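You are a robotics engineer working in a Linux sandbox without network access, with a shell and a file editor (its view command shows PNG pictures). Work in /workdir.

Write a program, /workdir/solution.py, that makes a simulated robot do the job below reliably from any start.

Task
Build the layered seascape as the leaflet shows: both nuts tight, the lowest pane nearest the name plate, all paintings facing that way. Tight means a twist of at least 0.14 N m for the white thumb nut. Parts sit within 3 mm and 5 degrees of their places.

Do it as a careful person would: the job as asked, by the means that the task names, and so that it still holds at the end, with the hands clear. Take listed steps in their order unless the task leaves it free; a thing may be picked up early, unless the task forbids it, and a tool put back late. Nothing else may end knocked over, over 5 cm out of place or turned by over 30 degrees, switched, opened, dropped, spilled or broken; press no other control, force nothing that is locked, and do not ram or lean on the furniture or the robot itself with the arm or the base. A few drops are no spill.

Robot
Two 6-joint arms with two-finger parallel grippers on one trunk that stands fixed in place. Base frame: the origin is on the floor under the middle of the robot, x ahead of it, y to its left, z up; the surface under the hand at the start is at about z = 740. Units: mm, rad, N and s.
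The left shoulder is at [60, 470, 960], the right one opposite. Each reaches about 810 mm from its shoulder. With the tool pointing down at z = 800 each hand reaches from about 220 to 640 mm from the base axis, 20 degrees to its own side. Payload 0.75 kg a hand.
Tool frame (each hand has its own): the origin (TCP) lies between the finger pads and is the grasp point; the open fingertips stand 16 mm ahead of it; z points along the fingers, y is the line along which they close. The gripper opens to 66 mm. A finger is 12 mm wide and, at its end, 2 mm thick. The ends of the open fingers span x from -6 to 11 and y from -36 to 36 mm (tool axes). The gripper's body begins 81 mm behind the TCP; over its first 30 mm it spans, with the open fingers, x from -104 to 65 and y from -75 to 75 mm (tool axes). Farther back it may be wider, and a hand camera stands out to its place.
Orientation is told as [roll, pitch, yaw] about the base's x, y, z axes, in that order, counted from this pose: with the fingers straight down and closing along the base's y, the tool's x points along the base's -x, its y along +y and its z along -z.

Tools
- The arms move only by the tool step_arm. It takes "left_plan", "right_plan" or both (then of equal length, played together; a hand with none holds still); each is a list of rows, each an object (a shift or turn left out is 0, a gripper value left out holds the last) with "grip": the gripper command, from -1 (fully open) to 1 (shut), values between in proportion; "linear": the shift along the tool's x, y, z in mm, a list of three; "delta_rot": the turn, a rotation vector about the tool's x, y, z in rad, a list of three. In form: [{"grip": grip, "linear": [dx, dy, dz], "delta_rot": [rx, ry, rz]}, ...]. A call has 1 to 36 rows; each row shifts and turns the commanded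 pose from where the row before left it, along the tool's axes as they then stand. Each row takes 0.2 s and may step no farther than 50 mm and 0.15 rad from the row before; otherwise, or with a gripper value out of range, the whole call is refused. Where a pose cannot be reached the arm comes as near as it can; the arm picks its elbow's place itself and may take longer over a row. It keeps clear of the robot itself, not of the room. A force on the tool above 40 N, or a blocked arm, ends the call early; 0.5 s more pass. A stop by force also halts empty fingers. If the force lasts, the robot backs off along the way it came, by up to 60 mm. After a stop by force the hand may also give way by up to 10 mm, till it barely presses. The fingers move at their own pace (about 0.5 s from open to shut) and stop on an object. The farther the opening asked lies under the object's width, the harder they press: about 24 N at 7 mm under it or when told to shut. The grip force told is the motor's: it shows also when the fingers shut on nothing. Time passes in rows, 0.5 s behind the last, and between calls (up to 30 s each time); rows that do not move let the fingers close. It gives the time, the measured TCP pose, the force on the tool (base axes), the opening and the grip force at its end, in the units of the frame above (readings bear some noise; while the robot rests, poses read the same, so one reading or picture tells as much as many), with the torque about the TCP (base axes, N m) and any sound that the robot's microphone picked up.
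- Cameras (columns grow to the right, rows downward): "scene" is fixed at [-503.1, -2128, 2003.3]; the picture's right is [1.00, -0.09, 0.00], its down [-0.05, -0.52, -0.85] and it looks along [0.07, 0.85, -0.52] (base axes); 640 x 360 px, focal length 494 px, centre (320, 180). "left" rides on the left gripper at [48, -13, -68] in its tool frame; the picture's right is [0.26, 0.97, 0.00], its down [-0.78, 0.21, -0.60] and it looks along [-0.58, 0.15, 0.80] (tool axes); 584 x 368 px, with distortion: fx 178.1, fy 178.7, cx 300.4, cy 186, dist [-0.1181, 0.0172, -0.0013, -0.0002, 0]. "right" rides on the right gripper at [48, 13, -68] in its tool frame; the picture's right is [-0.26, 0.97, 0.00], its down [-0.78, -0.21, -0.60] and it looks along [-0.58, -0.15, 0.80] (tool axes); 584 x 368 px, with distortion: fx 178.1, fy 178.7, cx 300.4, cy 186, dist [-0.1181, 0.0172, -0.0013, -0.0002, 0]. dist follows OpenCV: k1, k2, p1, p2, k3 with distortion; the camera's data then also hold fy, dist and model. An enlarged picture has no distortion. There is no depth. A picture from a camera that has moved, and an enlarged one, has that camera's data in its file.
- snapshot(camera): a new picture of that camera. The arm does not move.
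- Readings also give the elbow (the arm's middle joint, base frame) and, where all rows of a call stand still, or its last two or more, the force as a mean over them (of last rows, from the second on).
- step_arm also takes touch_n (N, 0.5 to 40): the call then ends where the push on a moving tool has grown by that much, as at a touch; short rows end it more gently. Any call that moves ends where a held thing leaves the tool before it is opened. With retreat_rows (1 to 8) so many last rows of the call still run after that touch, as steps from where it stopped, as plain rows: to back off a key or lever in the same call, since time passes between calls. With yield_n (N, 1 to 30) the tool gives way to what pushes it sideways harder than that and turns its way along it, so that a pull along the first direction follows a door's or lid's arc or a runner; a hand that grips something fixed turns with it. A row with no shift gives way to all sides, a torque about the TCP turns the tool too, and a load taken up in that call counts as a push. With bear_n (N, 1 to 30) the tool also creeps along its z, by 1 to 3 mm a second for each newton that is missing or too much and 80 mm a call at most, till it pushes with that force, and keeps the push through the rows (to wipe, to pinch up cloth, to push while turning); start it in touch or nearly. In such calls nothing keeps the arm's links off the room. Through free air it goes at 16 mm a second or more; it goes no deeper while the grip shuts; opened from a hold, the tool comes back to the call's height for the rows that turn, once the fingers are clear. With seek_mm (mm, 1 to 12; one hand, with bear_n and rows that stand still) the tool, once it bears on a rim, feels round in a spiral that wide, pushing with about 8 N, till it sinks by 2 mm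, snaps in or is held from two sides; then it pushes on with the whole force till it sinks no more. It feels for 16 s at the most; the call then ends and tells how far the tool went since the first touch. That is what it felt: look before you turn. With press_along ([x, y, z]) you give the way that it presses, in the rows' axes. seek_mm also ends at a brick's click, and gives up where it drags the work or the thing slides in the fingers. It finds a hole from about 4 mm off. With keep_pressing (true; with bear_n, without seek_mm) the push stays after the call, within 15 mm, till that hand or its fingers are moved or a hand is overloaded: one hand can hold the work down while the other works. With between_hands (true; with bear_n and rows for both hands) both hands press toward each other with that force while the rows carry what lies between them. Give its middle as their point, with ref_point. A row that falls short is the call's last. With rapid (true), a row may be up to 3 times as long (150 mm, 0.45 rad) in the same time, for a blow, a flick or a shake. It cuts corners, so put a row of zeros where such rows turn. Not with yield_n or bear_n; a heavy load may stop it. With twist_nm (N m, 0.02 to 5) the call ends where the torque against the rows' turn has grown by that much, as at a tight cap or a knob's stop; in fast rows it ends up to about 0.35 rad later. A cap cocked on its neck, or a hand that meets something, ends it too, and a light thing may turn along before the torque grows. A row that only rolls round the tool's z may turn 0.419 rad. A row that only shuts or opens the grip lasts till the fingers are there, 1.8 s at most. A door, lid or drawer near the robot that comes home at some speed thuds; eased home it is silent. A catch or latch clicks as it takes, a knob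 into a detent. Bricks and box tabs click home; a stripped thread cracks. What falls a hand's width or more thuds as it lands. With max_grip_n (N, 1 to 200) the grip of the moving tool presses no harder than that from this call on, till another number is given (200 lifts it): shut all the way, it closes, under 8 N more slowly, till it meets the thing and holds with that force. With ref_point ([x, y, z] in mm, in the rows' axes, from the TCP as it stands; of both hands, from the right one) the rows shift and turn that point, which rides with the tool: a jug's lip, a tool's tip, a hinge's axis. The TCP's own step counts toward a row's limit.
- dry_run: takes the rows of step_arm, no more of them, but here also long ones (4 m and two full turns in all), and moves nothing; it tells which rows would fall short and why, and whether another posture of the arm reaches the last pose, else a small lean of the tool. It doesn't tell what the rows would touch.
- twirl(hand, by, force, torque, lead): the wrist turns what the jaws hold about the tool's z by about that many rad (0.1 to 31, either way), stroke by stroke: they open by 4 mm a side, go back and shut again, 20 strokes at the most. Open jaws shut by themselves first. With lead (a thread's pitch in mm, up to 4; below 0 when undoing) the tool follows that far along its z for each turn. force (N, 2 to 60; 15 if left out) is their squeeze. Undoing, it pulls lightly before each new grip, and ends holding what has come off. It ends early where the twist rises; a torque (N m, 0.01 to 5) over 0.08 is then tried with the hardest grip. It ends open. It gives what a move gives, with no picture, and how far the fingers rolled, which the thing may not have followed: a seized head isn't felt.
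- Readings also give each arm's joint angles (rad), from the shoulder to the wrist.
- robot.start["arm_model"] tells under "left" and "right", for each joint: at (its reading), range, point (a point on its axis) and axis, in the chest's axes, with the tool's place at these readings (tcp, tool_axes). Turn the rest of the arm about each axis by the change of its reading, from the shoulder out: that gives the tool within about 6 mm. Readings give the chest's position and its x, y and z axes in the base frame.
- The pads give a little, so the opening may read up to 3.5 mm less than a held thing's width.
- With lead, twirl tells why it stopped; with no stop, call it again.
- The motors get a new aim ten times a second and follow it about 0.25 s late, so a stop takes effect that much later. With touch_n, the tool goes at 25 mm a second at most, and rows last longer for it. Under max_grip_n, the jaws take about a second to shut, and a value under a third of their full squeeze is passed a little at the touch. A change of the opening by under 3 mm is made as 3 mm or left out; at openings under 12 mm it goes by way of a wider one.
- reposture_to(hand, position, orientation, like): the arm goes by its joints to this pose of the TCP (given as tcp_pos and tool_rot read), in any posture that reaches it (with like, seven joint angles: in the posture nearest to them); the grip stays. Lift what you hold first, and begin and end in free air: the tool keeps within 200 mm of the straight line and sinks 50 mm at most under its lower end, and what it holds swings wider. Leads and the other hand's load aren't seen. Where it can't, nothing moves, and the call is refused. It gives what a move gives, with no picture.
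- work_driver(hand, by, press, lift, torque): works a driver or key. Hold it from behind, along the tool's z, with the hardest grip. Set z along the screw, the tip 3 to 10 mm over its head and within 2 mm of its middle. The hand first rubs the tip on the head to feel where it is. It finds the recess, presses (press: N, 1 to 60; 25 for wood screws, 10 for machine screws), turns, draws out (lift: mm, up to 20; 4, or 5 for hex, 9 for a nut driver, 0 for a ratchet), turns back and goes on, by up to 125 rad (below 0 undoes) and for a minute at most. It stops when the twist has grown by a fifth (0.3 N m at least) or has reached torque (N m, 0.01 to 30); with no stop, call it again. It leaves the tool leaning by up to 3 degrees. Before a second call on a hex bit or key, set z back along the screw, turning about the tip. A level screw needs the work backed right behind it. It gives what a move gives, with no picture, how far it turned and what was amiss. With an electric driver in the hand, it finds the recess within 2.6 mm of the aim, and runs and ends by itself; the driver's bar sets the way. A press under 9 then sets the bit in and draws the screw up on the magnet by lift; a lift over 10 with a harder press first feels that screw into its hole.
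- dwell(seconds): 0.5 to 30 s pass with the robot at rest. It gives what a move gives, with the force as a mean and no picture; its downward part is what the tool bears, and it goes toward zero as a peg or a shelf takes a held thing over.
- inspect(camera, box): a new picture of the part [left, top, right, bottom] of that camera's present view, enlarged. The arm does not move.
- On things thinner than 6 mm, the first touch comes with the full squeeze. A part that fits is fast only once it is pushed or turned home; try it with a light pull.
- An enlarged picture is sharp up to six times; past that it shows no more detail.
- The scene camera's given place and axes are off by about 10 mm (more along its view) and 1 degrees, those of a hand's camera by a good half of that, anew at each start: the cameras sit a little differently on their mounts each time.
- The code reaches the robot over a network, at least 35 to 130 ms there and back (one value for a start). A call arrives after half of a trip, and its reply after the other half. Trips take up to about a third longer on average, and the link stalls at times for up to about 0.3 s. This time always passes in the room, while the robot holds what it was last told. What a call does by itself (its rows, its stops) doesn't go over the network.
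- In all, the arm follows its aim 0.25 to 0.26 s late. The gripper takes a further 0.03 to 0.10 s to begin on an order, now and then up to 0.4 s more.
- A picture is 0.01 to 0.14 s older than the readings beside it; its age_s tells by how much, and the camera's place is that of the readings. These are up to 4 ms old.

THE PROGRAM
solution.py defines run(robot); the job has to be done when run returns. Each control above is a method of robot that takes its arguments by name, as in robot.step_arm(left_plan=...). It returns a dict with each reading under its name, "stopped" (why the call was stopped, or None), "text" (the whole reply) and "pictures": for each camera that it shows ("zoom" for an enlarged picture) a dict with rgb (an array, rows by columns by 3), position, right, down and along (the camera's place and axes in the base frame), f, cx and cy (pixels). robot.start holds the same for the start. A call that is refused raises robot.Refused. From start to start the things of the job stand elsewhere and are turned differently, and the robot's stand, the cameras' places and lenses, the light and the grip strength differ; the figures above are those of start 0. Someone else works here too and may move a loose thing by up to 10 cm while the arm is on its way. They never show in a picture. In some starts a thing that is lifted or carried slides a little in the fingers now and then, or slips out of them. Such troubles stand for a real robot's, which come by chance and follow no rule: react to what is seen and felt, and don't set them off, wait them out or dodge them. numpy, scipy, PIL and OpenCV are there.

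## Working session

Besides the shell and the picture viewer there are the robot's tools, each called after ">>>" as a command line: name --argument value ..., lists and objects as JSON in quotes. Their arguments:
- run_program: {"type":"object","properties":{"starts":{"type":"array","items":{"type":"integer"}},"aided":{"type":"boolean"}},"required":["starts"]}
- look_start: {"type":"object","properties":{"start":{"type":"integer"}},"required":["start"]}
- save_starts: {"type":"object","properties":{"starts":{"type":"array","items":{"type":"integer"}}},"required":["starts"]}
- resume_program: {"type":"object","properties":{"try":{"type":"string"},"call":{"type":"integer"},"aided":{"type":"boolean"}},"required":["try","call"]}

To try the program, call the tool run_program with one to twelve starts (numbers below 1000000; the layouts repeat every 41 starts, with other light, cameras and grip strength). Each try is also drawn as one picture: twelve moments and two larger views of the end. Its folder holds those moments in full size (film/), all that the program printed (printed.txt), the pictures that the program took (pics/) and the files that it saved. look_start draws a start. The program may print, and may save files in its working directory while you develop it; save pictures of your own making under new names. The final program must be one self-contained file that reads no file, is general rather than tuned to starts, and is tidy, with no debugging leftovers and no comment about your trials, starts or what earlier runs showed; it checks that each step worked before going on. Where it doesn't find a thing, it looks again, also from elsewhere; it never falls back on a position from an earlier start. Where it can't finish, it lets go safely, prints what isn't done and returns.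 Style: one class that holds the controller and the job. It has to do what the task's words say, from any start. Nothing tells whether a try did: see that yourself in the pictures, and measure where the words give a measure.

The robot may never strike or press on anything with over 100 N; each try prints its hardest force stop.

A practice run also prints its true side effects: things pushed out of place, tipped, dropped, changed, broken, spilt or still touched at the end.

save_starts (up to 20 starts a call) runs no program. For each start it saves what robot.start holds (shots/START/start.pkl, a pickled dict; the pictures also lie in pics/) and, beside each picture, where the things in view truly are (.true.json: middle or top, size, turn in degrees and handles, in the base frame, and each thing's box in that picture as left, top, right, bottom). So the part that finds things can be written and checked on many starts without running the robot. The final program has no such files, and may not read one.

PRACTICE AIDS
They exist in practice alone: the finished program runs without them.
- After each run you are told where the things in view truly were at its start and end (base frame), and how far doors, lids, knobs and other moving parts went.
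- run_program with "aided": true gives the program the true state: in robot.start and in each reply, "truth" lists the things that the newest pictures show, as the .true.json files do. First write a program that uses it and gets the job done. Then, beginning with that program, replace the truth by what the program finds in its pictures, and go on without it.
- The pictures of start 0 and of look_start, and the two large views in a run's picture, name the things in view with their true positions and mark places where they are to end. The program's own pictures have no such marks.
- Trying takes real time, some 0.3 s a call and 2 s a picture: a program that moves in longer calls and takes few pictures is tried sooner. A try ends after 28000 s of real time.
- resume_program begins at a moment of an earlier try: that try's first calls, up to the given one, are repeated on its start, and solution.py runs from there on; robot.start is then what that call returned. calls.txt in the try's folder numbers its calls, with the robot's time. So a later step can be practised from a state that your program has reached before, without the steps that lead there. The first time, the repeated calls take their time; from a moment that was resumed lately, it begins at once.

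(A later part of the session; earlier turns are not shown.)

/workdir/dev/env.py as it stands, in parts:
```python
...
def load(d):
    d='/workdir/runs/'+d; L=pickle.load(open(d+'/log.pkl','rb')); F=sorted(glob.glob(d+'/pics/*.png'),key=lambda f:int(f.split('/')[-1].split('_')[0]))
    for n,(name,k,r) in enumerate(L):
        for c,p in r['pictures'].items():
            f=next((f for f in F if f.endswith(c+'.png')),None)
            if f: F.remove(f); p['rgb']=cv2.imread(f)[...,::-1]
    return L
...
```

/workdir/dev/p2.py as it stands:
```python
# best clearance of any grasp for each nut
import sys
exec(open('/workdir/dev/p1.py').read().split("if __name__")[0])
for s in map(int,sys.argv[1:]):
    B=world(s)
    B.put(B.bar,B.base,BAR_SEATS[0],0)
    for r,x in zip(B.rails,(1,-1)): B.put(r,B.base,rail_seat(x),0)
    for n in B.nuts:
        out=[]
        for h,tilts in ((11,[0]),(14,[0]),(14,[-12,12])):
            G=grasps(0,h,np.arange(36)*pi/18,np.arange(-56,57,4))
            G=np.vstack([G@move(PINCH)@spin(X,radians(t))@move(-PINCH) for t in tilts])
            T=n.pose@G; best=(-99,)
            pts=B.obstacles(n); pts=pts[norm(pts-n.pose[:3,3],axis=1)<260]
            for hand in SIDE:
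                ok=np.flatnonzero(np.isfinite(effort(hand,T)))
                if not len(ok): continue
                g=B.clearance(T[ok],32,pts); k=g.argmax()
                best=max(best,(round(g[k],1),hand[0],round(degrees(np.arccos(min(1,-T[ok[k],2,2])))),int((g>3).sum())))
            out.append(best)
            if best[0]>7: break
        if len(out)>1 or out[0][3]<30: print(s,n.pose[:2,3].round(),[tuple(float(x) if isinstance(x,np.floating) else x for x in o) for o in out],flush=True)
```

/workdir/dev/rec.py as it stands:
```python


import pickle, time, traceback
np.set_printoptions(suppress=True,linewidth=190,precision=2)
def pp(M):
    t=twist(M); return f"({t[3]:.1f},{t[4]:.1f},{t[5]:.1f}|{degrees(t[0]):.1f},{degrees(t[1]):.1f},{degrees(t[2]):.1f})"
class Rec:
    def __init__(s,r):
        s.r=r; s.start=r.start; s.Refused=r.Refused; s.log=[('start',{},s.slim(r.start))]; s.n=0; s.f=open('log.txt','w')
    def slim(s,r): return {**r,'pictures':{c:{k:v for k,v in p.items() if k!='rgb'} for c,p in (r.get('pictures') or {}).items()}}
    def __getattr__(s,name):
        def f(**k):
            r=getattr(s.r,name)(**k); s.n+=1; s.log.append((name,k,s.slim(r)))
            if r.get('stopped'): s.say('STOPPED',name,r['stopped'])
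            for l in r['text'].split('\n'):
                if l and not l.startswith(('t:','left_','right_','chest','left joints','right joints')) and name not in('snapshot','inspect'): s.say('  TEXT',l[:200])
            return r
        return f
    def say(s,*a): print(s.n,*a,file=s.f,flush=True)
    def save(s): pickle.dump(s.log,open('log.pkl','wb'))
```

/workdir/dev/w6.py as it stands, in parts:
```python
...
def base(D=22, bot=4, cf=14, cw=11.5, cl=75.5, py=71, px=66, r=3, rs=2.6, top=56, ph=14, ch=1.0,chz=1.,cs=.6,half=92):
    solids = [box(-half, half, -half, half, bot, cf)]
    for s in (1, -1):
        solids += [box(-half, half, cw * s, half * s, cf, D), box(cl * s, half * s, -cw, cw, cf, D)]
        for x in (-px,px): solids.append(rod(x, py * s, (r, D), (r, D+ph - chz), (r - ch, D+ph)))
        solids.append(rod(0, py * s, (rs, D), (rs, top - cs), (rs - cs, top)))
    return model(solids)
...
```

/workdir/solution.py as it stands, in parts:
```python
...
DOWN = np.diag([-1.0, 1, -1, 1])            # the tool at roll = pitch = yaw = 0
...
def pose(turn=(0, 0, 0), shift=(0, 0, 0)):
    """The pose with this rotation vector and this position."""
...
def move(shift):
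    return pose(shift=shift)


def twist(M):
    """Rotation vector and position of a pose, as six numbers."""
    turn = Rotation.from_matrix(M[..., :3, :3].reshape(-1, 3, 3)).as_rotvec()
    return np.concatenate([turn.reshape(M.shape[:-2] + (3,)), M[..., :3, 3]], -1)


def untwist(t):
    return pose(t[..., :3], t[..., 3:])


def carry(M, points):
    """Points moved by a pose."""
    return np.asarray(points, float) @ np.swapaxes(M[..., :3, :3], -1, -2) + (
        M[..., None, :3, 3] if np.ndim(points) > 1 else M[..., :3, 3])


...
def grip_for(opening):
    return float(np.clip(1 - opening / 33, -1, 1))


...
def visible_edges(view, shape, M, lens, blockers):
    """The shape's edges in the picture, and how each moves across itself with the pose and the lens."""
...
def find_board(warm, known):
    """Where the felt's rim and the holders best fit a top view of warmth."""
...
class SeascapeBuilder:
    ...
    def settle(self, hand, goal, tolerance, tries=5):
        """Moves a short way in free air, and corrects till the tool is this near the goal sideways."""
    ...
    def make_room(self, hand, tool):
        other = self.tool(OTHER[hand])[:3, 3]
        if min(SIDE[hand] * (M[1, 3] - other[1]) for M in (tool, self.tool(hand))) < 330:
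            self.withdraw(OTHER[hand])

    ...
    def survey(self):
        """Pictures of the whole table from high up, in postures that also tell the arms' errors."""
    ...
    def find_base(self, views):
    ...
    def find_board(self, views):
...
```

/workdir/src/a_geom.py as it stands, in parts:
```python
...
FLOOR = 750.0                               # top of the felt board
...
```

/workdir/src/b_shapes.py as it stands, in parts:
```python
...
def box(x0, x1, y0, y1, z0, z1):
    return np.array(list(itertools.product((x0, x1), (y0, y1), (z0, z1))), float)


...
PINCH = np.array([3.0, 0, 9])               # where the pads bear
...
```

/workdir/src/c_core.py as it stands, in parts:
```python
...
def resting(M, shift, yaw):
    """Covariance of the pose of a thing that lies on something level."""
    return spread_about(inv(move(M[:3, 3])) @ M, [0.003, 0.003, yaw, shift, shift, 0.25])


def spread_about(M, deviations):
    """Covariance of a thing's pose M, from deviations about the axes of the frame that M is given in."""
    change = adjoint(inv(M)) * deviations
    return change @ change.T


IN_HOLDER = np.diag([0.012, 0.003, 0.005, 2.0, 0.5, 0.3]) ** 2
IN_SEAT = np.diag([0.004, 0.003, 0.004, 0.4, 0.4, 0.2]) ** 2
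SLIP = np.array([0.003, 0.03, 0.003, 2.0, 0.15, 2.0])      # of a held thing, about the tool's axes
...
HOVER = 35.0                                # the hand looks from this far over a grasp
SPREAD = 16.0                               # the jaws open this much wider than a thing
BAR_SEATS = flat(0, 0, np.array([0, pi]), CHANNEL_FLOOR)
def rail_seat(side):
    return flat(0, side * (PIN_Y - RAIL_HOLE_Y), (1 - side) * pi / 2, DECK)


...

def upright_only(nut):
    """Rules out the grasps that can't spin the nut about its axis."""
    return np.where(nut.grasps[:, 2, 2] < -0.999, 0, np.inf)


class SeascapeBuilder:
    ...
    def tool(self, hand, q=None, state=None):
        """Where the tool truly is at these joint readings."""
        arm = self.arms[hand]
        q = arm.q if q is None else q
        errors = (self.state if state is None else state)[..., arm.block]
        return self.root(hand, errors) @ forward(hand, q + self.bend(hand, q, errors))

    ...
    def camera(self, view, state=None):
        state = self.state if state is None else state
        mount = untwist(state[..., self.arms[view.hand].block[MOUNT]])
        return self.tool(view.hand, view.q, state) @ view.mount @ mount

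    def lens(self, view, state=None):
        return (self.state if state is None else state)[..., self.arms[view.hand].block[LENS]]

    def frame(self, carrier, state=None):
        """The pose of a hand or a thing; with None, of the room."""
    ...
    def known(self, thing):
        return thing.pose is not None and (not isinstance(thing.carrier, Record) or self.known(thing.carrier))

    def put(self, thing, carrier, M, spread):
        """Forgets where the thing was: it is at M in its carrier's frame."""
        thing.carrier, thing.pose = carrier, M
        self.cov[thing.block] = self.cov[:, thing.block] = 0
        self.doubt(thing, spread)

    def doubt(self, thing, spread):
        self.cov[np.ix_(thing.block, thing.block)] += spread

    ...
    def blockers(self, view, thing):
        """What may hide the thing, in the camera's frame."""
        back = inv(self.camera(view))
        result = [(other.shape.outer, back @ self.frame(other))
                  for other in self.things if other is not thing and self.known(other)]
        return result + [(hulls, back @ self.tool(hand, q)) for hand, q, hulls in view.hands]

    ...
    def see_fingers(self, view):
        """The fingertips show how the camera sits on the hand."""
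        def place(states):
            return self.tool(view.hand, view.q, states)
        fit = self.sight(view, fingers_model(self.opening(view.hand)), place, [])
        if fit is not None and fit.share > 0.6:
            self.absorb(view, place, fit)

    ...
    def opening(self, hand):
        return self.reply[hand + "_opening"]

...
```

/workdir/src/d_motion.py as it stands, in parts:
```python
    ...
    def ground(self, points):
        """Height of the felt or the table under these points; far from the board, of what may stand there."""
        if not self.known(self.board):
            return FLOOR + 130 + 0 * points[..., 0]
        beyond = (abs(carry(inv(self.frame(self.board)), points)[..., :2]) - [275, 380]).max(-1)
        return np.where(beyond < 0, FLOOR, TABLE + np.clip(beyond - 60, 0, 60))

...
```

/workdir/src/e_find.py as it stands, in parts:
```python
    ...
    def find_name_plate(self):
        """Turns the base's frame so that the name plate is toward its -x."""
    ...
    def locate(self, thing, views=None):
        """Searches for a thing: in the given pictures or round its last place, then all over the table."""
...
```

```bash
cd /workdir
cat > src/g_skill.py <<'E'

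    # ------------------------------------------------------------ handling

    def unrest(self, thing):
        """Covariance of a move that the thing may have made unseen."""
        if isinstance(thing.carrier, str):
            return spread_about(move(-PINCH) @ thing.pose, SLIP)
        if thing.carrier is None:
            return resting(thing.pose, 1.5, 0.015)
        return IN_HOLDER if thing.carrier is self.board else IN_SEAT

    def check(self, view, thing):
        return self.see(view, thing, self.unrest(thing))

    def holding(self, hand, thing):
        return thing.width - 4.2 < self.opening(hand) < thing.width + 3

    def pick(self, thing, plan):
        """Takes the thing up in the planned grasp; false if it isn't where it was."""
        hand = plan.hand
        over = move(HOVER * Z) @ self.frame(thing) @ plan.grasp
        self.make_room(hand, over)
        self.travel(hand, over, grip=grip_for(thing.width + SPREAD))
        view = self.photograph(hand)
        self.see_fingers(view)
        if thing.carrier is not None:
            self.see(view, thing.carrier)
        if not self.check(view, thing):
            return False
        goal = self.frame(thing) @ plan.grasp
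        self.settle(hand, move(16 * Z) @ goal, 1.2, tries=3)
        self.settle(hand, goal, 1.2, tries=2)
        self.grip(hand, 0)
        if not self.holding(hand, thing):
            self.grip(hand, thing.width + SPREAD)
            self.glide(hand, [move(HOVER * Z) @ goal])
            return False
        found = twist(inv(self.tool(hand)) @ self.frame(thing) @ plan.grasp) * [0, 1, 0, 1, 0, 1]
        self.put(thing, hand, untwist(found) @ inv(plan.grasp), 0)
        self.doubt(thing, 0.25 * self.unrest(thing))
        self.arms[hand].held = thing
        self.glide(hand, [move(HOVER * Z) @ goal], pace=0.3)
        return True

    def tool_for(self, thing, M):
        """The tool's pose that brings the held thing to M in the base's frame."""
        return self.frame(self.base) @ M @ inv(thing.pose)

    def watch(self, hand):
        """Looks at the held thing and at the work under it."""
        thing, view = self.arms[hand].held, self.photograph(hand)
        self.check(view, thing)
        found = self.check(view, self.base)
        for rail in self.rails:
            if rail.carrier is self.base:
                self.see(view, rail)
        return found

    def line_up(self, hand, thing, M, tolerance):
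        """Brings the held thing to M in the base's frame, by eye."""
        for _ in range(5):
            self.settle(hand, self.tool_for(thing, M), tolerance)
            self.watch(hand)
            miss = carry(inv(self.frame(self.base)) @ self.frame(thing), thing.shape.corners) - carry(
                M, thing.shape.corners)
            if norm(miss * [1, 1, 0.4], axis=1)[thing.shape.corners[:, 2] < 1].max() < 1.6 * tolerance:
                break

    def insert(self, hand, thing, seat, way):
        """Takes the held thing along this way into its seat; false if it stands on something instead."""
        self.travel(hand, self.tool_for(thing, move(15 * Z) @ seat @ way[0]))
        self.watch(hand)
        self.line_up(hand, thing, seat @ way[0], 0.5)
        for step in way[1:]:
            goal = self.tool_for(thing, seat @ step)
            if not self.glide(hand, [goal], pace=0.3, free=False) or (self.tool(hand) - goal)[2, 3] > 3.5:
                return False
        return True

    def release(self, hand, carrier, M):
        """Lets go of the held thing, which is at M in this carrier's frame, and lifts the hand off it."""
        thing, self.arms[hand].held = self.arms[hand].held, None
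        self.grip(hand, thing.width + SPREAD)
        self.put(thing, carrier, M, 0)
        self.doubt(thing, self.unrest(thing))
        self.glide(hand, [move(HOVER * Z) @ self.tool(hand)], pace=0.5)
E
python3 - <<'E'
import re
p='/workdir/src/c_core.py'; s=open(p).read()
s=s.replace('''def upright_only(nut):''','''def way_in(corners, *steps):
    """Poses over a seat, from rows of roll and pitch in degrees, shift, and height of the lowest corner."""
    steps = np.array(steps, float)
    turns = pose(radians(steps[:, :3]) * [1, 1, 0])
    return move(steps[:, 2:] - np.outer(carry(turns, corners)[..., 2].min(1), Z)) @ turns


def upright_only(nut):''')
open(p,'w').write(s)
E
cat > dev/hooks.py <<'E'


def traced(r):
    class T(SeascapeBuilder):
        def see(s, view, thing, motion=None):
            s.fits=[]; c0=inv(s.camera(view))@s.frame(thing); out=super().see(view,thing,motion); c1=inv(s.camera(view))@s.frame(thing)
            r.say('  see',thing.name,out,' '.join(f'{f.share:.2f}/{f.size:.0f}/{f.surprise:.1f}' if f else '-' for f in s.fits),'moved',pp(inv(c0)@c1),'pose',pp(thing.pose))
            if SHOW and out is not None: s.draw(view,thing)
            return out
        def draw(s,view,thing):
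            if not hasattr(view,'ov'): view.ov=cv2.resize(view.image.clip(0,255).astype(np.uint8),None,fx=2,fy=2,interpolation=cv2.INTER_CUBIC); view.n=getattr(view,'n',r.n)
            e=visible_edges(view,thing.shape,inv(s.camera(view))@s.frame(thing),s.lens(view),s.blockers(view,thing))
            if e is not None:
                for a in (e.pixels+.5)*2-.5: cv2.circle(view.ov,tuple(int(round(v*4)) for v in a),3,(255,0,255),-1,cv2.LINE_AA,2)
            cv2.imwrite(f'ov{view.n:03d}.jpg',view.ov[...,::-1])
        def photograph(s,*a,**k):
            v=super().photograph(*a,**k); v.n=r.n; return v
        def sight(s,*a,**k):
            f=super().sight(*a,**k); s.__dict__.setdefault('fits',[]).append(f); return f
        def glide(s,hand,poses,**k):
            out=super().glide(hand,poses,**k); r.say('  glide',hand,out,'miss',(s.tool(hand)-poses[-1])[:3,3],degrees(twist(s.tool(hand)@inv(poses[-1]))[:3]),'F',s.reply[hand+'_wrist_force'],'op',s.opening(hand),s.rel(hand)); return out
        def rel(s,hand):
            t=s.arms[hand].held
            return '' if t is None or not s.known(s.base) else 'in base '+pp(inv(s.frame(s.base))@s.frame(t))
        def travel(s,hand,goal,grip=None):
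            out=super().travel(hand,goal,grip); r.say(' travel',hand,out,goal[:3,3],'miss',(s.tool(hand)-goal)[:3,3]); return out
        def grip(s,hand,opening):
            super().grip(hand,opening); r.say('  grip',hand,opening,'->',s.opening(hand),s.reply[hand+'_grasp_force'])
        def plan(s,thing,*a,**k):
            p=super().plan(thing,*a,**k); r.say('PLAN',thing.name,p and (p.hand,int(p.goal),round(float(p.cost),1),pp(p.grasp@DOWN))); return p
        def mark(s,name):
            d={k:v for k,v in s.__dict__.items() if k not in('robot','fits')}
            d['reply']={k:v for k,v in s.reply.items() if k!='pictures'}
            pickle.dump({k:v for k,v in _plain(d).items()},open(f'ck_{name}.pkl','wb')); r.say('MARK',name,'t',s.reply['t'])
    for name in ('pick','insert','release','locate','examine','match','find_name_plate','fetch','mount','drag','screw','seated','set_down','home'):
        if hasattr(SeascapeBuilder,name):
            def wrap_(name=name,f=getattr(SeascapeBuilder,name)):
                def g(s,*a,**k):
                    r.say(name.upper(),*[getattr(x,'name',x) for x in a if isinstance(x,str) or hasattr(x,'name')]); out=f(s,*a,**k)
                    r.say(name.upper(),'->',pp(out) if isinstance(out,np.ndarray) and out.shape==(4,4) else out if isinstance(out,(bool,np.bool_,type(None))) else '..'); return out
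                return g
            setattr(T,name,wrap_())
    return T(r)
SHOW=True
FEATS={'whiteness':whiteness,'brownness':brownness}
def _plain(d):
    import copy
    d=copy.deepcopy(d)
    for t in d['things']:
        if hasattr(t,'feature'): t.feature=t.feature.__name__
    return d
def restore(B,path):
    d=pickle.load(open(path,'rb')); fresh=[dict(vars(t)) for t in B.things]; reply=B.reply
    B.__dict__.update(d); B.reply=reply
    for t,f in zip(B.things,fresh): t.__dict__.update({k:v for k,v in f.items() if k not in('pose','carrier')})
E
cat > dev/j1.py <<'E'
def run(robot):
    r=Rec(robot); B=traced(r)
    try:
        V=B.survey(); r.say(B.find_base(V),B.find_board(V))
        for t in [B.bar]+B.rails+B.nuts: B.locate(t,V)
        B.find_name_plate(); B.mark('found')
        for t in B.things: r.say(t.name,pp(B.frame(t)))
        p=B.plan(B.bar,B.base.pose@BAR_SEATS); B.pick(B.bar,p); seat=BAR_SEATS[p.goal]
        B.insert(p.hand,B.bar,seat,way_in(B.bar.shape.corners,(10,2.5,-2,2,11.5),(10,2.5,-2,2,6.5),(10,2.5,1,-1,6.5),(2,.5,.7,-.7,4.5),(0,0,0,0,2.5)))
        B.watch(p.hand); r.say(B.rel(p.hand)); B.release(p.hand,B.base,seat); v=B.photograph(p.hand); B.check(v,B.base); B.check(v,B.bar); B.mark('bar')
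        sides=[1,-1]
        for t in B.rails:
            seats=np.array([rail_seat(x) for x in sides]); p=B.plan(t,B.base.pose@seats); sides.pop(p.goal); seat=seats[p.goal]; B.pick(t,p)
            B.insert(p.hand,t,seat,way_in(t.shape.corners,*[(0,0,0,0,z) for z in (37,30,24,17,10,4)],(0,0,0,1,0)))
            B.watch(p.hand); r.say(B.rel(p.hand)); B.release(p.hand,B.base,seat); v=B.photograph(p.hand); B.check(v,B.base); B.check(v,t)
        B.mark('rails')
    except Exception: traceback.print_exc(); r.say(traceback.format_exc())
    finally: r.save()
E
cat > mk.sh <<'E'
#!/bin/sh
cd /workdir; cat src/[a-y]_*.py dev/rec.py dev/hooks.py dev/$1.py > solution.py; python3 -c "import solution" && wc -l solution.py
E
./mk.sh j1
```

```text
1354 solution.py
```

>>> run_program --starts '[0]'

```text
start 0: the program ran to its end; ended at 62 s after 34 calls; force stops 0; side effects: none; picture: runs/015_start0/film.png
truly, at the start (base frame, mm): seascape base middle [535.0, 30.0, 778.0], turned -90.0 degrees; light bar middle [388.0, 13.0, 758.0], turned 10.0 degrees; notched rail middle [545.0, 169.0, 763.0], turned 90.0 degrees; notched rail middle [544.0, -144.0, 763.0], turned 91.0 degrees; sand pane middle [405.0, -245.0, 775.0], turned -90.0 degrees; surf pane middle [390.0, 305.0, 781.0], turned -90.0 degrees; wave pane middle [515.0, -245.0, 787.0], turned -90.0 degrees; boat pane middle [475.0, 305.0, 793.0], turned -90.0 degrees; lighthouse pane middle [560.0, 305.0, 799.0], turned -90.0 degrees; hill pane middle [630.0, -265.0, 805.0], turned -90.0 degrees; sunset pane middle [652.0, 325.0, 811.0], turned -90.0 degrees; white thumb nut middle [466.0, -101.0, 759.0], turned 167.0 degrees; white thumb nut middle [422.0, 285.0, 759.0], turned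 -178.0 degrees; seascape board middle [605.0, 30.0, 751.0], turned -90.0 degrees
truly, at the end (base frame, mm): seascape base middle [535.0, 30.0, 778.0], turned -90.0 degrees; light bar middle [388.0, 13.0, 758.0], turned 10.0 degrees; notched rail middle [545.0, 169.0, 763.0], turned 90.0 degrees; notched rail middle [544.0, -144.0, 763.0], turned 91.0 degrees; sand pane middle [405.0, -245.0, 775.0], turned -90.0 degrees; surf pane middle [390.0, 305.0, 781.0], turned -90.0 degrees; wave pane middle [515.0, -245.0, 787.0], turned -90.0 degrees; boat pane middle [475.0, 305.0, 793.0], turned -90.0 degrees; lighthouse pane middle [560.0, 305.0, 799.0], turned -90.0 degrees; hill pane middle [630.0, -265.0, 805.0], turned -90.0 degrees; sunset pane middle [652.0, 325.0, 811.0], turned -90.0 degrees; white thumb nut middle [466.0, -101.0, 759.0], turned 167.0 degrees; white thumb nut middle [422.0, 285.0, 759.0], turned -178.0 degrees; seascape board middle [605.0, 30.0, 751.0], turned -90.0 degrees; seascape leaflet middle [777.0, 30.0, 883.0], turned -90.0 degrees; teal t-shirt middle [524.0, -620.0, 770.0], its own corners (two of the hem, then the upper outer ends) [[446.0, -599.0, 742.0], [512.0, -649.0, 745.0], [511.0, -706.0, 741.0], [468.0, -531.0, 741.0]], the middle of its top edge [622.0, -645.0, 749.0], 18% lying open
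Traceback (most recent call last):
  File "solution.py", line 1341, in run
    for t in [B.bar]+B.rails+B.nuts: B.locate(t,V)
                                     ~~~~~~~~^^^^^
  File "solution.py", line 1320, in g
    r.say(name.upper(),*[getattr(x,'name',x) for x in a if isinstance(x,str) or hasattr(x,'name')]); out=f(s,*a,**k)
                                                                                                         ~^^^^^^^^^^
  File "solution.py", line 1106, in locate
    elif views and any(self.examine(thing, *spot) for spot in self.spots(thing, views)):
                   ~~~^^^^^^^^^^^^^^^^^^^^^^^^^^^^^^^^^^^^^^^^^^^^^^^^^^^^^^^^^^^^^^^^^
  File "solution.py", line 1106, in <genexpr>
    elif views and any(self.examine(thing, *spot) for spot in self.spots(thing, views)):
                       ~~~~~~~~~~~~^^^^^^^^^^^^^^
  File "solution.py", line 1320, in g
    r.say(name.upper(),*[getattr(x,'name',x) for x in a if isinstance(x,str) or hasattr(x,'name')]); out=f(s,*a,**k)
                                                                                                         ~^^^^^^^^^^
  File "solution.py", line 1086, in examine
    heights = {min(self.ground(spot + offset), FLOOR) for offset in box(-6, 6, -6, 6, 0, 0)}
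               ~~~^^^^^^^^^^^^^^^^^^^^^^^^^^^^^^^^^^^
TypeError: unhashable type: 'numpy.ndarray'
```

```bash
cd /workdir; python3 - <<'E'
p='/workdir/src/e_find.py'; s=open(p).read()
s=s.replace("heights = {min(self.ground(spot + offset), FLOOR) for offset in box(-6, 6, -6, 6, 0, 0)}","heights = set(np.minimum(self.ground(spot + box(-6, 6, -6, 6, 0, 0)), FLOOR))")
open(p,'w').write(s)
E
./mk.sh j1; cut -c1-200 runs/015_start0/log.txt | tail -75 | head -60
```

```text
1354 solution.py
1  travel left True [ 300.  330. 1000.] miss [ 3.  -0.2  4.2]
2  travel right True [ 300. -330. 1000.] miss [-1.8 -1.6  4.1]
3  travel left True [ 310.  320. 1000.] miss [1.6 0.5 3.8]
5  travel left True [330. 200. 960.] miss [-0.6 -2.2  5.1]
7  travel left True [320. 120. 990.] miss [1.  0.2 4.3]
9  travel left True [ 400.  130. 1000.] miss [-2.5 -0.9  3.2]
11  travel left True [440. 110. 980.] miss [ 0.5 -0.6  3.3]
13  travel left True [ 600.  280. 1010.] miss [-0.  -2.5  0.2]
15  travel left True [ 480.  330. 1010.] miss [ 0.1  0.8 -0.1]
17  travel left True [ 300.  330. 1000.] miss [-0.9 -0.6  0.5]
18  travel right True [ 310. -320. 1000.] miss [-0.4 -0.7  0. ]
20  travel right True [ 330. -200.  960.] miss [1.2 2.8 1.8]
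22  travel right True [ 320. -120.  990.] miss [ 1.4 -0.7  1.4]
24  travel right True [ 400. -130. 1000.] miss [-0.8  2.7  0.6]
26  travel right True [ 440. -110.  980.] miss [ 1.4  1.5 -0.9]
28  travel right True [ 600. -280. 1010.] miss [-0.4  0.8  1.6]
30  travel right True [ 480. -330. 1010.] miss [ 0.9 -0.3 -2.5]
32  travel right True [ 300. -330. 1000.] miss [ 2.2 -0.5 -0.8]
32 MATCH base
32   see base True 0.92/203/1.4 moved (2.1,-9.1,-4.7|-0.3,1.5,0.8) pose (536.8,36.8,750.0|0.0,0.0,-0.1)
32 MATCH -> True
32   see base True 0.86/142/1.3 moved (-1.7,-2.4,1.8|-0.1,0.2,-0.3) pose (538.8,35.4,750.0|0.0,0.0,0.1)
32   see base True 0.96/38/0.7 moved (-2.0,-1.7,-0.2|-0.1,0.1,-0.0) pose (539.1,35.5,750.0|-0.0,0.0,0.5)
32   see base True 0.84/185/1.3 moved (-5.6,-0.8,2.9|1.5,0.6,-1.1) pose (535.4,30.3,750.0|0.0,0.0,-0.0)
32   see base True 0.89/111/0.3 moved (-0.2,-0.4,0.1|-0.1,0.0,0.1) pose (535.0,30.7,750.0|0.0,0.0,0.0)
32   see base True 0.88/156/1.8 moved (-2.0,-3.6,0.2|-0.2,0.5,-0.3) pose (535.3,30.2,750.0|-0.0,-0.0,-0.1)
32   see base True 0.91/113/0.4 moved (0.3,1.1,-0.0|0.0,-0.1,0.1) pose (534.7,30.8,750.0|-0.1,-0.0,-0.1)
32   see base True 0.84/119/0.7 moved (2.0,-2.1,-1.4|-0.2,-0.1,-0.2) pose (535.0,30.8,750.0|-0.0,0.0,-0.0)
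32   see base True 0.80/117/0.5 moved (0.6,1.7,2.7|0.3,-0.2,-0.0) pose (534.1,30.0,750.0|-0.0,0.0,-0.1)
32   see base True 0.81/111/0.4 moved (0.0,0.3,0.2|0.1,-0.1,0.0) pose (534.0,29.7,750.0|-0.0,-0.0,-0.2)
32   see base True 0.82/60/0.7 moved (1.2,-0.3,-0.1|0.1,-0.1,-0.0) pose (533.7,29.2,750.0|-0.0,-0.0,-0.2)
32   see base True 0.90/51/0.1 moved (-0.3,-0.1,-0.0|-0.0,0.0,-0.0) pose (533.7,29.2,750.0|-0.0,-0.0,-0.2)
32   see base True 0.82/49/0.7 moved (1.2,-0.0,0.3|-0.0,-0.2,-0.0) pose (533.6,28.6,750.0|-0.0,-0.0,-0.2)
32   see base None - moved (-0.7,0.0,-0.4|-0.0,0.1,0.0) pose (533.6,28.6,750.0|-0.0,-0.0,-0.2)
32   see board True 0.89/197/1.6 moved (-4.1,-1.1,0.8|0.1,0.1,-0.3) pose (601.7,27.4,750.0|0.1,0.1,-0.2)
32   see board True 0.86/156/0.9 moved (0.0,-0.8,0.7|-0.1,0.1,-0.0) pose (601.7,27.2,750.1|0.1,0.1,-0.2)
32   see board True 0.88/202/1.9 moved (-1.1,2.6,0.3|-0.1,0.1,0.2) pose (601.0,28.2,750.1|0.0,0.1,-0.2)
32   see board True 0.83/122/3.3 moved (2.9,0.1,-2.7|-0.2,-0.1,-0.0) pose (601.9,28.7,750.0|-0.1,0.1,-0.1)
32   see board True 0.83/126/1.4 moved (-1.6,-1.1,0.4|-0.1,0.1,-0.1) pose (601.8,28.9,750.0|-0.1,0.1,-0.2)
32   see board True 0.79/200/1.7 moved (2.2,0.8,1.6|0.1,-0.2,0.1) pose (602.1,29.2,750.1|-0.1,0.1,-0.2)
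32   see board True 0.82/137/1.7 moved (-0.4,-1.2,-0.7|-0.1,0.1,-0.0) pose (602.2,29.3,750.1|-0.1,0.1,-0.2)
32   see board True 0.81/187/1.1 moved (-0.7,-0.4,0.1|-0.2,0.1,0.1) pose (601.9,28.9,750.1|-0.1,0.1,-0.2)
32   see board True 0.62/118/2.3 moved (3.6,-0.1,2.4|0.4,-0.2,-0.5) pose (601.9,28.9,750.1|-0.1,0.1,-0.2)
32   see board True 0.80/195/1.6 moved (-2.5,-0.3,-1.4|-0.2,0.2,0.2) pose (601.7,28.7,750.1|-0.1,0.1,-0.2)
32   see board True 0.72/184/2.3 moved (2.2,-2.1,-1.9|-0.2,-0.2,-0.0) pose (601.9,28.7,750.1|-0.1,0.1,-0.2)
32   see board True 0.76/159/1.4 moved (-1.1,1.3,1.3|0.2,0.0,0.1) pose (601.9,28.5,750.1|-0.1,0.1,-0.2)
32   see board True 0.73/193/1.2 moved (1.3,-0.6,1.0|-0.0,-0.1,-0.1) pose (602.0,28.5,750.1|-0.1,0.1,-0.2)
32   see board True 0.78/123/1.2 moved (0.5,-0.1,-0.5|-0.0,-0.0,0.0) pose (602.0,28.2,750.1|-0.1,0.1,-0.2)
32 True True
32 LOCATE light bar
32 EXAMINE light bar
33  travel left True [372.51  52.28 892.89] miss [1.58 1.   0.14]
34 Traceback (most recent call last):
  File "solution.py", line 1341, in run
    for t in [B.bar]+B.rails+B.nuts: B.locate(t,V)
                                     ~~~~~~~~^^^^^
  File "solution.py", line 1320, in g
    r.say(name.upper(),*[getattr(x,'name',x) for x in a if isinstance(x,str) or hasattr(x,'name')]); out=f(s,*a,**k)
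                                                                                                         ~^^^^^^^^^^
  File "solution.py", line 1106, in locate
```

>>> run_program --starts '[0]'

```text
start 0: the program ran to its end; ended at 151 s after 83 calls; force stops 0; side effects: none; picture: runs/016_start0/film.png
truly, at the start (base frame, mm): seascape base middle [535.0, 30.0, 778.0], turned -90.0 degrees; light bar middle [388.0, 13.0, 758.0], turned 10.0 degrees; notched rail middle [545.0, 169.0, 763.0], turned 90.0 degrees; notched rail middle [544.0, -144.0, 763.0], turned 91.0 degrees; sand pane middle [405.0, -245.0, 775.0], turned -90.0 degrees; surf pane middle [390.0, 305.0, 781.0], turned -90.0 degrees; wave pane middle [515.0, -245.0, 787.0], turned -90.0 degrees; boat pane middle [475.0, 305.0, 793.0], turned -90.0 degrees; lighthouse pane middle [560.0, 305.0, 799.0], turned -90.0 degrees; hill pane middle [630.0, -265.0, 805.0], turned -90.0 degrees; sunset pane middle [652.0, 325.0, 811.0], turned -90.0 degrees; white thumb nut middle [466.0, -101.0, 759.0], turned 167.0 degrees; white thumb nut middle [422.0, 285.0, 759.0], turned -178.0 degrees; seascape board middle [605.0, 30.0, 751.0], turned -90.0 degrees
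truly, at the end (base frame, mm): seascape base middle [535.0, 30.0, 778.0], turned -90.0 degrees; light bar middle [535.0, 31.0, 771.0], turned 90.0 degrees; notched rail middle [545.0, 169.0, 763.0], turned 90.0 degrees; notched rail middle [544.0, -144.0, 763.0], turned 91.0 degrees; sand pane middle [405.0, -245.0, 775.0], turned -90.0 degrees; surf pane middle [390.0, 305.0, 781.0], turned -90.0 degrees; wave pane middle [515.0, -245.0, 787.0], turned -90.0 degrees; boat pane middle [475.0, 305.0, 793.0], turned -90.0 degrees; lighthouse pane middle [560.0, 305.0, 799.0], turned -90.0 degrees; hill pane middle [630.0, -265.0, 805.0], turned -90.0 degrees; sunset pane middle [652.0, 325.0, 811.0], turned -90.0 degrees; white thumb nut middle [466.0, -101.0, 759.0], turned 167.0 degrees; white thumb nut middle [422.0, 285.0, 759.0], turned -178.0 degrees; seascape board middle [605.0, 30.0, 751.0], turned -90.0 degrees; seascape leaflet middle [777.0, 30.0, 883.0], turned -90.0 degrees; teal t-shirt middle [524.0, -620.0, 770.0], its own corners (two of the hem, then the upper outer ends) [[446.0, -599.0, 742.0], [512.0, -649.0, 745.0], [511.0, -706.0, 741.0], [468.0, -531.0, 741.0]], the middle of its top edge [622.0, -645.0, 749.0], 18% lying open
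Traceback (most recent call last):
  File "solution.py", line 1349, in run
    seats=np.array([rail_seat(x) for x in sides]); p=B.plan(t,B.base.pose@seats); sides.pop(p.goal); seat=seats[p.goal]; B.pick(t,p)
                                                                                            ^^^^^^
AttributeError: 'NoneType' object has no attribute 'goal'
```

```bash
cd /workdir; cut -c1-220 runs/016_start0/log.txt | sed -n '/LOCATE light/,$p' | head -110
```

```text
32 LOCATE light bar
32 EXAMINE light bar
33  travel left True [372.51  52.28 892.89] miss [ 0.36  1.66 -0.53]
34 MATCH light bar
34   see light bar True 0.95/168/1.5 moved (-1.5,-1.9,2.1|-0.1,0.1,-2.6) pose (386.7,11.8,750.1|0.0,-0.0,99.4)
34 MATCH -> True
34 EXAMINE -> True
34 LOCATE -> None
34 LOCATE rail
34 EXAMINE rail
35  travel left True [ 300.  330. 1000.] miss [ 1.45 -2.01 -1.55]
36  travel right True [ 533.02 -185.21  898.04] miss [-0.1   1.92  0.65]
37 MATCH rail
37   see rail True 0.74/333/1.5 moved (-2.6,-9.1,1.5|0.0,-0.1,0.5) pose (542.0,-144.3,750.0|0.0,-0.0,0.6)
37 MATCH -> True
37 EXAMINE -> True
37 LOCATE -> None
37 LOCATE rail
37 EXAMINE rail
38  travel left True [535.01 207.5  898.38] miss [-1.45 -0.49  1.74]
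39 MATCH rail
39   see rail True 0.78/321/1.4 moved (-2.0,-10.5,0.2|-0.1,0.0,-0.2) pose (545.6,167.2,750.0|-0.0,0.0,-0.2)
39 MATCH -> True
39 EXAMINE -> True
39 LOCATE -> None
39 LOCATE nut
39 EXAMINE nut
40  travel right True [ 453.02 -141.25  860.26] miss [-0.55  1.57  3.58]
41 MATCH nut
41   see nut True 0.72/63/0.3 moved (-1.0,1.5,0.3|0.0,-0.0,-0.0) pose (464.0,-101.1,750.0|-0.0,0.0,-0.0)
41 MATCH -> True
41 EXAMINE -> True
41 LOCATE -> None
41 LOCATE nut
41 EXAMINE nut
42  travel left True [410.01 323.54 860.6 ] miss [-3.21 -1.12 -0.42]
43 MATCH nut
43   see nut True 0.94/63/1.2 moved (0.6,-1.0,-1.4|0.1,0.1,-0.0) pose (423.9,283.7,749.9|0.0,0.0,0.0)
43 MATCH -> True
43 EXAMINE -> True
43 LOCATE -> None
43 FIND_NAME_PLATE
44  travel right True [397.71  17.59 852.86] miss [0.19 0.95 2.69]
45   see base True 0.85/191/1.2 0.86/191/1.4 0.86/191/1.0 moved (0.5,0.1,0.2|0.0,-0.2,0.0) pose (533.0,28.9,749.9|0.1,-0.0,-0.2)
45 FIND_NAME_PLATE -> None
45 MARK found t 91.4
45 base (533.0,28.9,749.9|0.1,-0.0,-0.2)
45 board (602.1,28.4,750.0|-0.1,0.1,-0.2)
45 leaflet (678.1,28.2,749.9|-0.0,28.1,-0.2)
45 light bar (386.8,12.2,750.1|0.0,-0.0,99.4)
45 rail (542.0,-144.5,750.0|0.0,-0.0,0.6)
45 rail (545.4,166.9,750.0|-0.0,0.0,-0.2)
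45 nut (463.8,-101.6,750.0|-0.0,0.0,-0.0)
45 nut (423.9,283.5,749.9|0.0,0.0,0.0)
45 sand pane (401.3,-246.0,750.7|-0.1,-0.0,-90.2)
45 surf pane (387.9,304.1,749.9|-0.1,-0.0,-90.2)
45 wave pane (511.3,-246.3,750.6|-0.1,-0.0,-90.2)
45 boat pane (472.9,303.8,749.8|-0.1,-0.0,-90.2)
45 lighthouse pane (557.9,303.6,749.7|-0.1,-0.0,-90.2)
45 hill pane (626.2,-266.7,750.5|-0.1,-0.0,-90.2)
45 sunset pane (650.0,323.3,749.5|-0.1,-0.0,-90.2)
45 PLAN light bar ('left', 1, 1.8, '(7.3,0.0,20.5|0.0,32.0,0.0)')
45 PICK light bar
46  travel right True [ 300. -330. 1000.] miss [ 1.75 -0.4  -1.18]
47  travel left True [385.57  19.44 805.61] miss [ 2.37 -3.18  1.04]
48   see light bar True 0.95/158/1.4 0.96/158/1.4 0.96/158/1.2 moved (-1.0,-0.3,1.7|0.0,0.1,-0.0) pose (387.2,11.8,750.1|0.0,0.0,99.4)
49   glide left True miss [-1.13 -0.08 -1.23] [ 0.27 -0.01 -0.28] F [-3.5, 3.1, 4.3] op 38.1 
50   glide left True miss [-1.13 -0.11  0.61] [ 0.16 -0.13 -0.11] F [6.1, -8.4, -7.9] op 38.1 
51   glide left True miss [-0.81 -0.34  3.04] [-0.08 -0.32 -0.42] F [-5.5, 5.1, 4.4] op 38.1 
52   glide left True miss [ 0.39 -0.23  1.78] [-0.3   0.11  0.64] F [-8.5, 7.8, 4.8] op 38.1 
53   grip left 0 -> 21.0 23.6
54   glide left True miss [ 1.12 -0.06  1.65] [-0.12  0.27  0.46] F [0.4, -1.5, -9.5] op 21.0 in base (-144.9,-17.3,35.2|0.3,0.3,100.0)
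54 PICK -> True
54 INSERT left light bar
56  travel left True [527.06  30.65 816.46] miss [-1.85  1.13 -1.58]
57   see light bar True 0.81/189/3.3 0.83/188/3.0 0.85/189/1.5 moved (-0.4,-0.3,0.1|0.0,0.0,0.1) pose (-5.5,-0.1,22.8|0.0,147.9,0.0)
57   see base True 0.90/156/1.8 0.90/156/1.1 0.90/156/0.4 moved (2.0,-0.0,-0.0|-0.1,-0.1,0.1) pose (534.0,28.0,749.9|0.0,-0.1,-0.2)
58   glide left True miss [-1.13  0.16 -2.25] [ 0.48  0.51 -0.02] F [-14.2, 14.7, 4.3] op 21.0 in base (0.7,-1.7,27.5|3.1,-14.9,-179.3)
59   glide left True miss [ 0.91 -0.65  2.49] [-0.04 -0.17  0.21] F [16.9, -19.4, -7.4] op 21.0 in base (3.0,-2.6,32.4|4.2,-15.7,-179.1)
60   glide left True miss [ 0.25 -1.24  1.8 ] [-0.32 -0.25 -0.28] F [16.0, -19.3, -7.5] op 21.0 in base (2.3,-3.4,31.7|-4.3,16.2,178.9)
61   glide left True miss [ 0.18 -0.71 -0.27] [ 0.08  0.01 -0.1 ] F [-12.9, 15.9, 3.4] op 21.0 in base (2.2,-2.7,29.6|-3.9,15.6,179.2)
62   glide left True miss [0.83 0.   1.35] [-0.08  0.1  -0.07] F [10.3, -12.9, -7.7] op 21.0 in base (2.8,-2.0,31.2|-3.8,15.8,179.2)
63   see light bar True 0.85/189/2.9 0.87/190/2.3 0.88/189/1.2 moved (-0.3,-0.1,0.3|-0.0,-0.0,-0.0) pose (-5.2,-0.1,22.8|0.0,147.9,0.1)
63   see base True 0.90/167/0.9 0.90/167/0.6 0.90/167/0.3 moved (0.3,0.0,0.2|-0.1,0.1,0.0) pose (534.3,27.8,749.9|0.0,-0.1,-0.3)
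64   glide left True miss [1.13 0.21 0.64] [-0.23 -0.3   0.12] F [-0.5, 2.9, 2.6] op 21.0 in base (3.3,-1.9,30.6|4.4,-16.0,-179.1)
65   glide left True miss [-0.24 -0.39 -1.34] [ 0.01  0.23 -0.17] F [-13.5, 16.4, 3.0] op 21.0 in base (1.7,-2.4,28.5|-3.5,15.7,179.1)
66   glide left True miss [ 0.71  0.66 -0.82] [ 0.32 -0.03 -0.1 ] F [8.0, -8.3, -8.0] op 21.0 in base (2.7,-1.2,29.0|-3.9,15.2,179.2)
67   glide left True miss [ 0.01 -0.71  1.  ] [-0.24  0.08  0.07] F [14.7, -17.2, -7.0] op 21.0 in base (2.0,-2.8,30.9|3.8,-16.0,-179.2)
68   glide left True miss [-0.29  0.37 -2.1 ] [ 0.06  0.01 -0.04] F [-8.3, 9.7, 3.5] op 21.0 in base (1.7,-1.6,27.8|-3.9,15.6,179.2)
69   see light bar True 0.86/189/2.4 0.87/190/1.9 0.88/189/1.1 moved (0.1,-0.1,-0.1|-0.0,-0.1,0.0) pose (-5.3,-0.2,22.8|0.0,147.8,0.1)
69   see base True 0.89/175/0.6 0.89/176/0.4 0.89/176/0.3 moved (0.0,-0.1,-0.2|-0.0,0.0,-0.0) pose (534.4,27.7,749.9|0.0,-0.1,-0.3)
70   glide left True miss [-0.51 -0.07 -0.22] [-0.02  0.3   0.19] F [0.7, -0.1, -8.1] op 21.0 in base (1.4,-2.0,29.6|3.5,-15.7,-179.1)
71   glide left True miss [ 1.01 -0.56  1.3 ] [-0.26 -0.23  0.15] F [12.6, -13.8, -7.1] op 21.0 in base (3.1,-2.6,31.2|4.3,-16.1,-179.1)
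72   glide left True miss [-0.16 -0.82  1.09] [-0.08 -0.1  -0.17] F [11.4, -12.3, -8.5] op 21.0 in base (1.9,-2.9,31.0|-4.1,15.8,179.1)
73   glide left True miss [-1.58  1.52 -3.53] [0.19 0.34 0.16] F [-11.7, 14.1, 3.0] op 21.0 in base (0.3,-0.4,26.3|3.4,-15.4,-179.1)
74   glide left True miss [0.84 0.06 0.61] [ 0.14 -0.08  0.11] F [-2.7, 2.3, -7.2] op 21.0 in base (2.9,-1.9,30.5|4.1,-15.4,-179.2)
75   see light bar True 0.86/189/2.1 0.87/189/1.6 0.88/190/0.9 moved (-0.2,-0.1,0.2|-0.0,0.0,0.0) pose (-5.1,-0.2,22.8|-0.0,147.8,0.1)
75   see base True 0.89/170/0.9 0.89/170/0.5 0.89/170/0.3 moved (0.5,0.0,0.3|-0.0,-0.0,0.0) pose (534.5,27.6,749.9|0.0,-0.1,-0.3)
76   glide left True miss [1.17 0.62 3.16] [ 0.06 -0.17  0.16] F [3.2, -3.7, 3.9] op 21.0 in base (3.2,-1.3,28.0|4.2,-15.6,-179.1)
77   glide left True miss [ 1.54 -0.71  1.73] [-0.18 -0.28 -0.14] F [16.0, -19.0, -7.8] op 21.0 in base (0.6,0.2,26.7|-4.3,16.0,179.1)
78   glide left True miss [ 0.69 -0.59  0.17] [-0.   -0.08 -0.06] F [-15.8, 18.5, 3.1] op 21.0 in base (0.0,0.1,18.9|-0.9,3.1,179.9)
79   glide left True miss [0.18 0.16 0.07] [-0.13 -0.05 -0.06] F [-16.0, 20.9, 1.9] op 21.0 in base (0.2,0.1,15.8|-0.1,0.2,179.9)
79 INSERT -> True
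80   see light bar True 0.91/156/1.2 0.91/156/0.9 0.91/157/0.4 moved (-0.0,-0.0,0.1|0.0,-0.0,0.0) pose (-5.0,-0.2,22.8|0.0,147.8,0.1)
80   see base True 0.89/207/0.8 0.89/207/0.5 0.89/207/0.3 moved (0.3,-0.4,0.5|-0.1,-0.0,0.0) pose (534.7,27.4,749.9|0.0,-0.1,-0.3)
80 in base (-0.1,0.5,15.4|0.0,0.1,180.0)
80 RELEASE left base
81   grip left 38.0 -> 38.1 0.1
82   glide left True miss [ 1.86 -1.52  3.65] [-0.51 -0.71 -0.13] F [7.9, -7.8, -6.9] op 38.1 
82 RELEASE -> None
```

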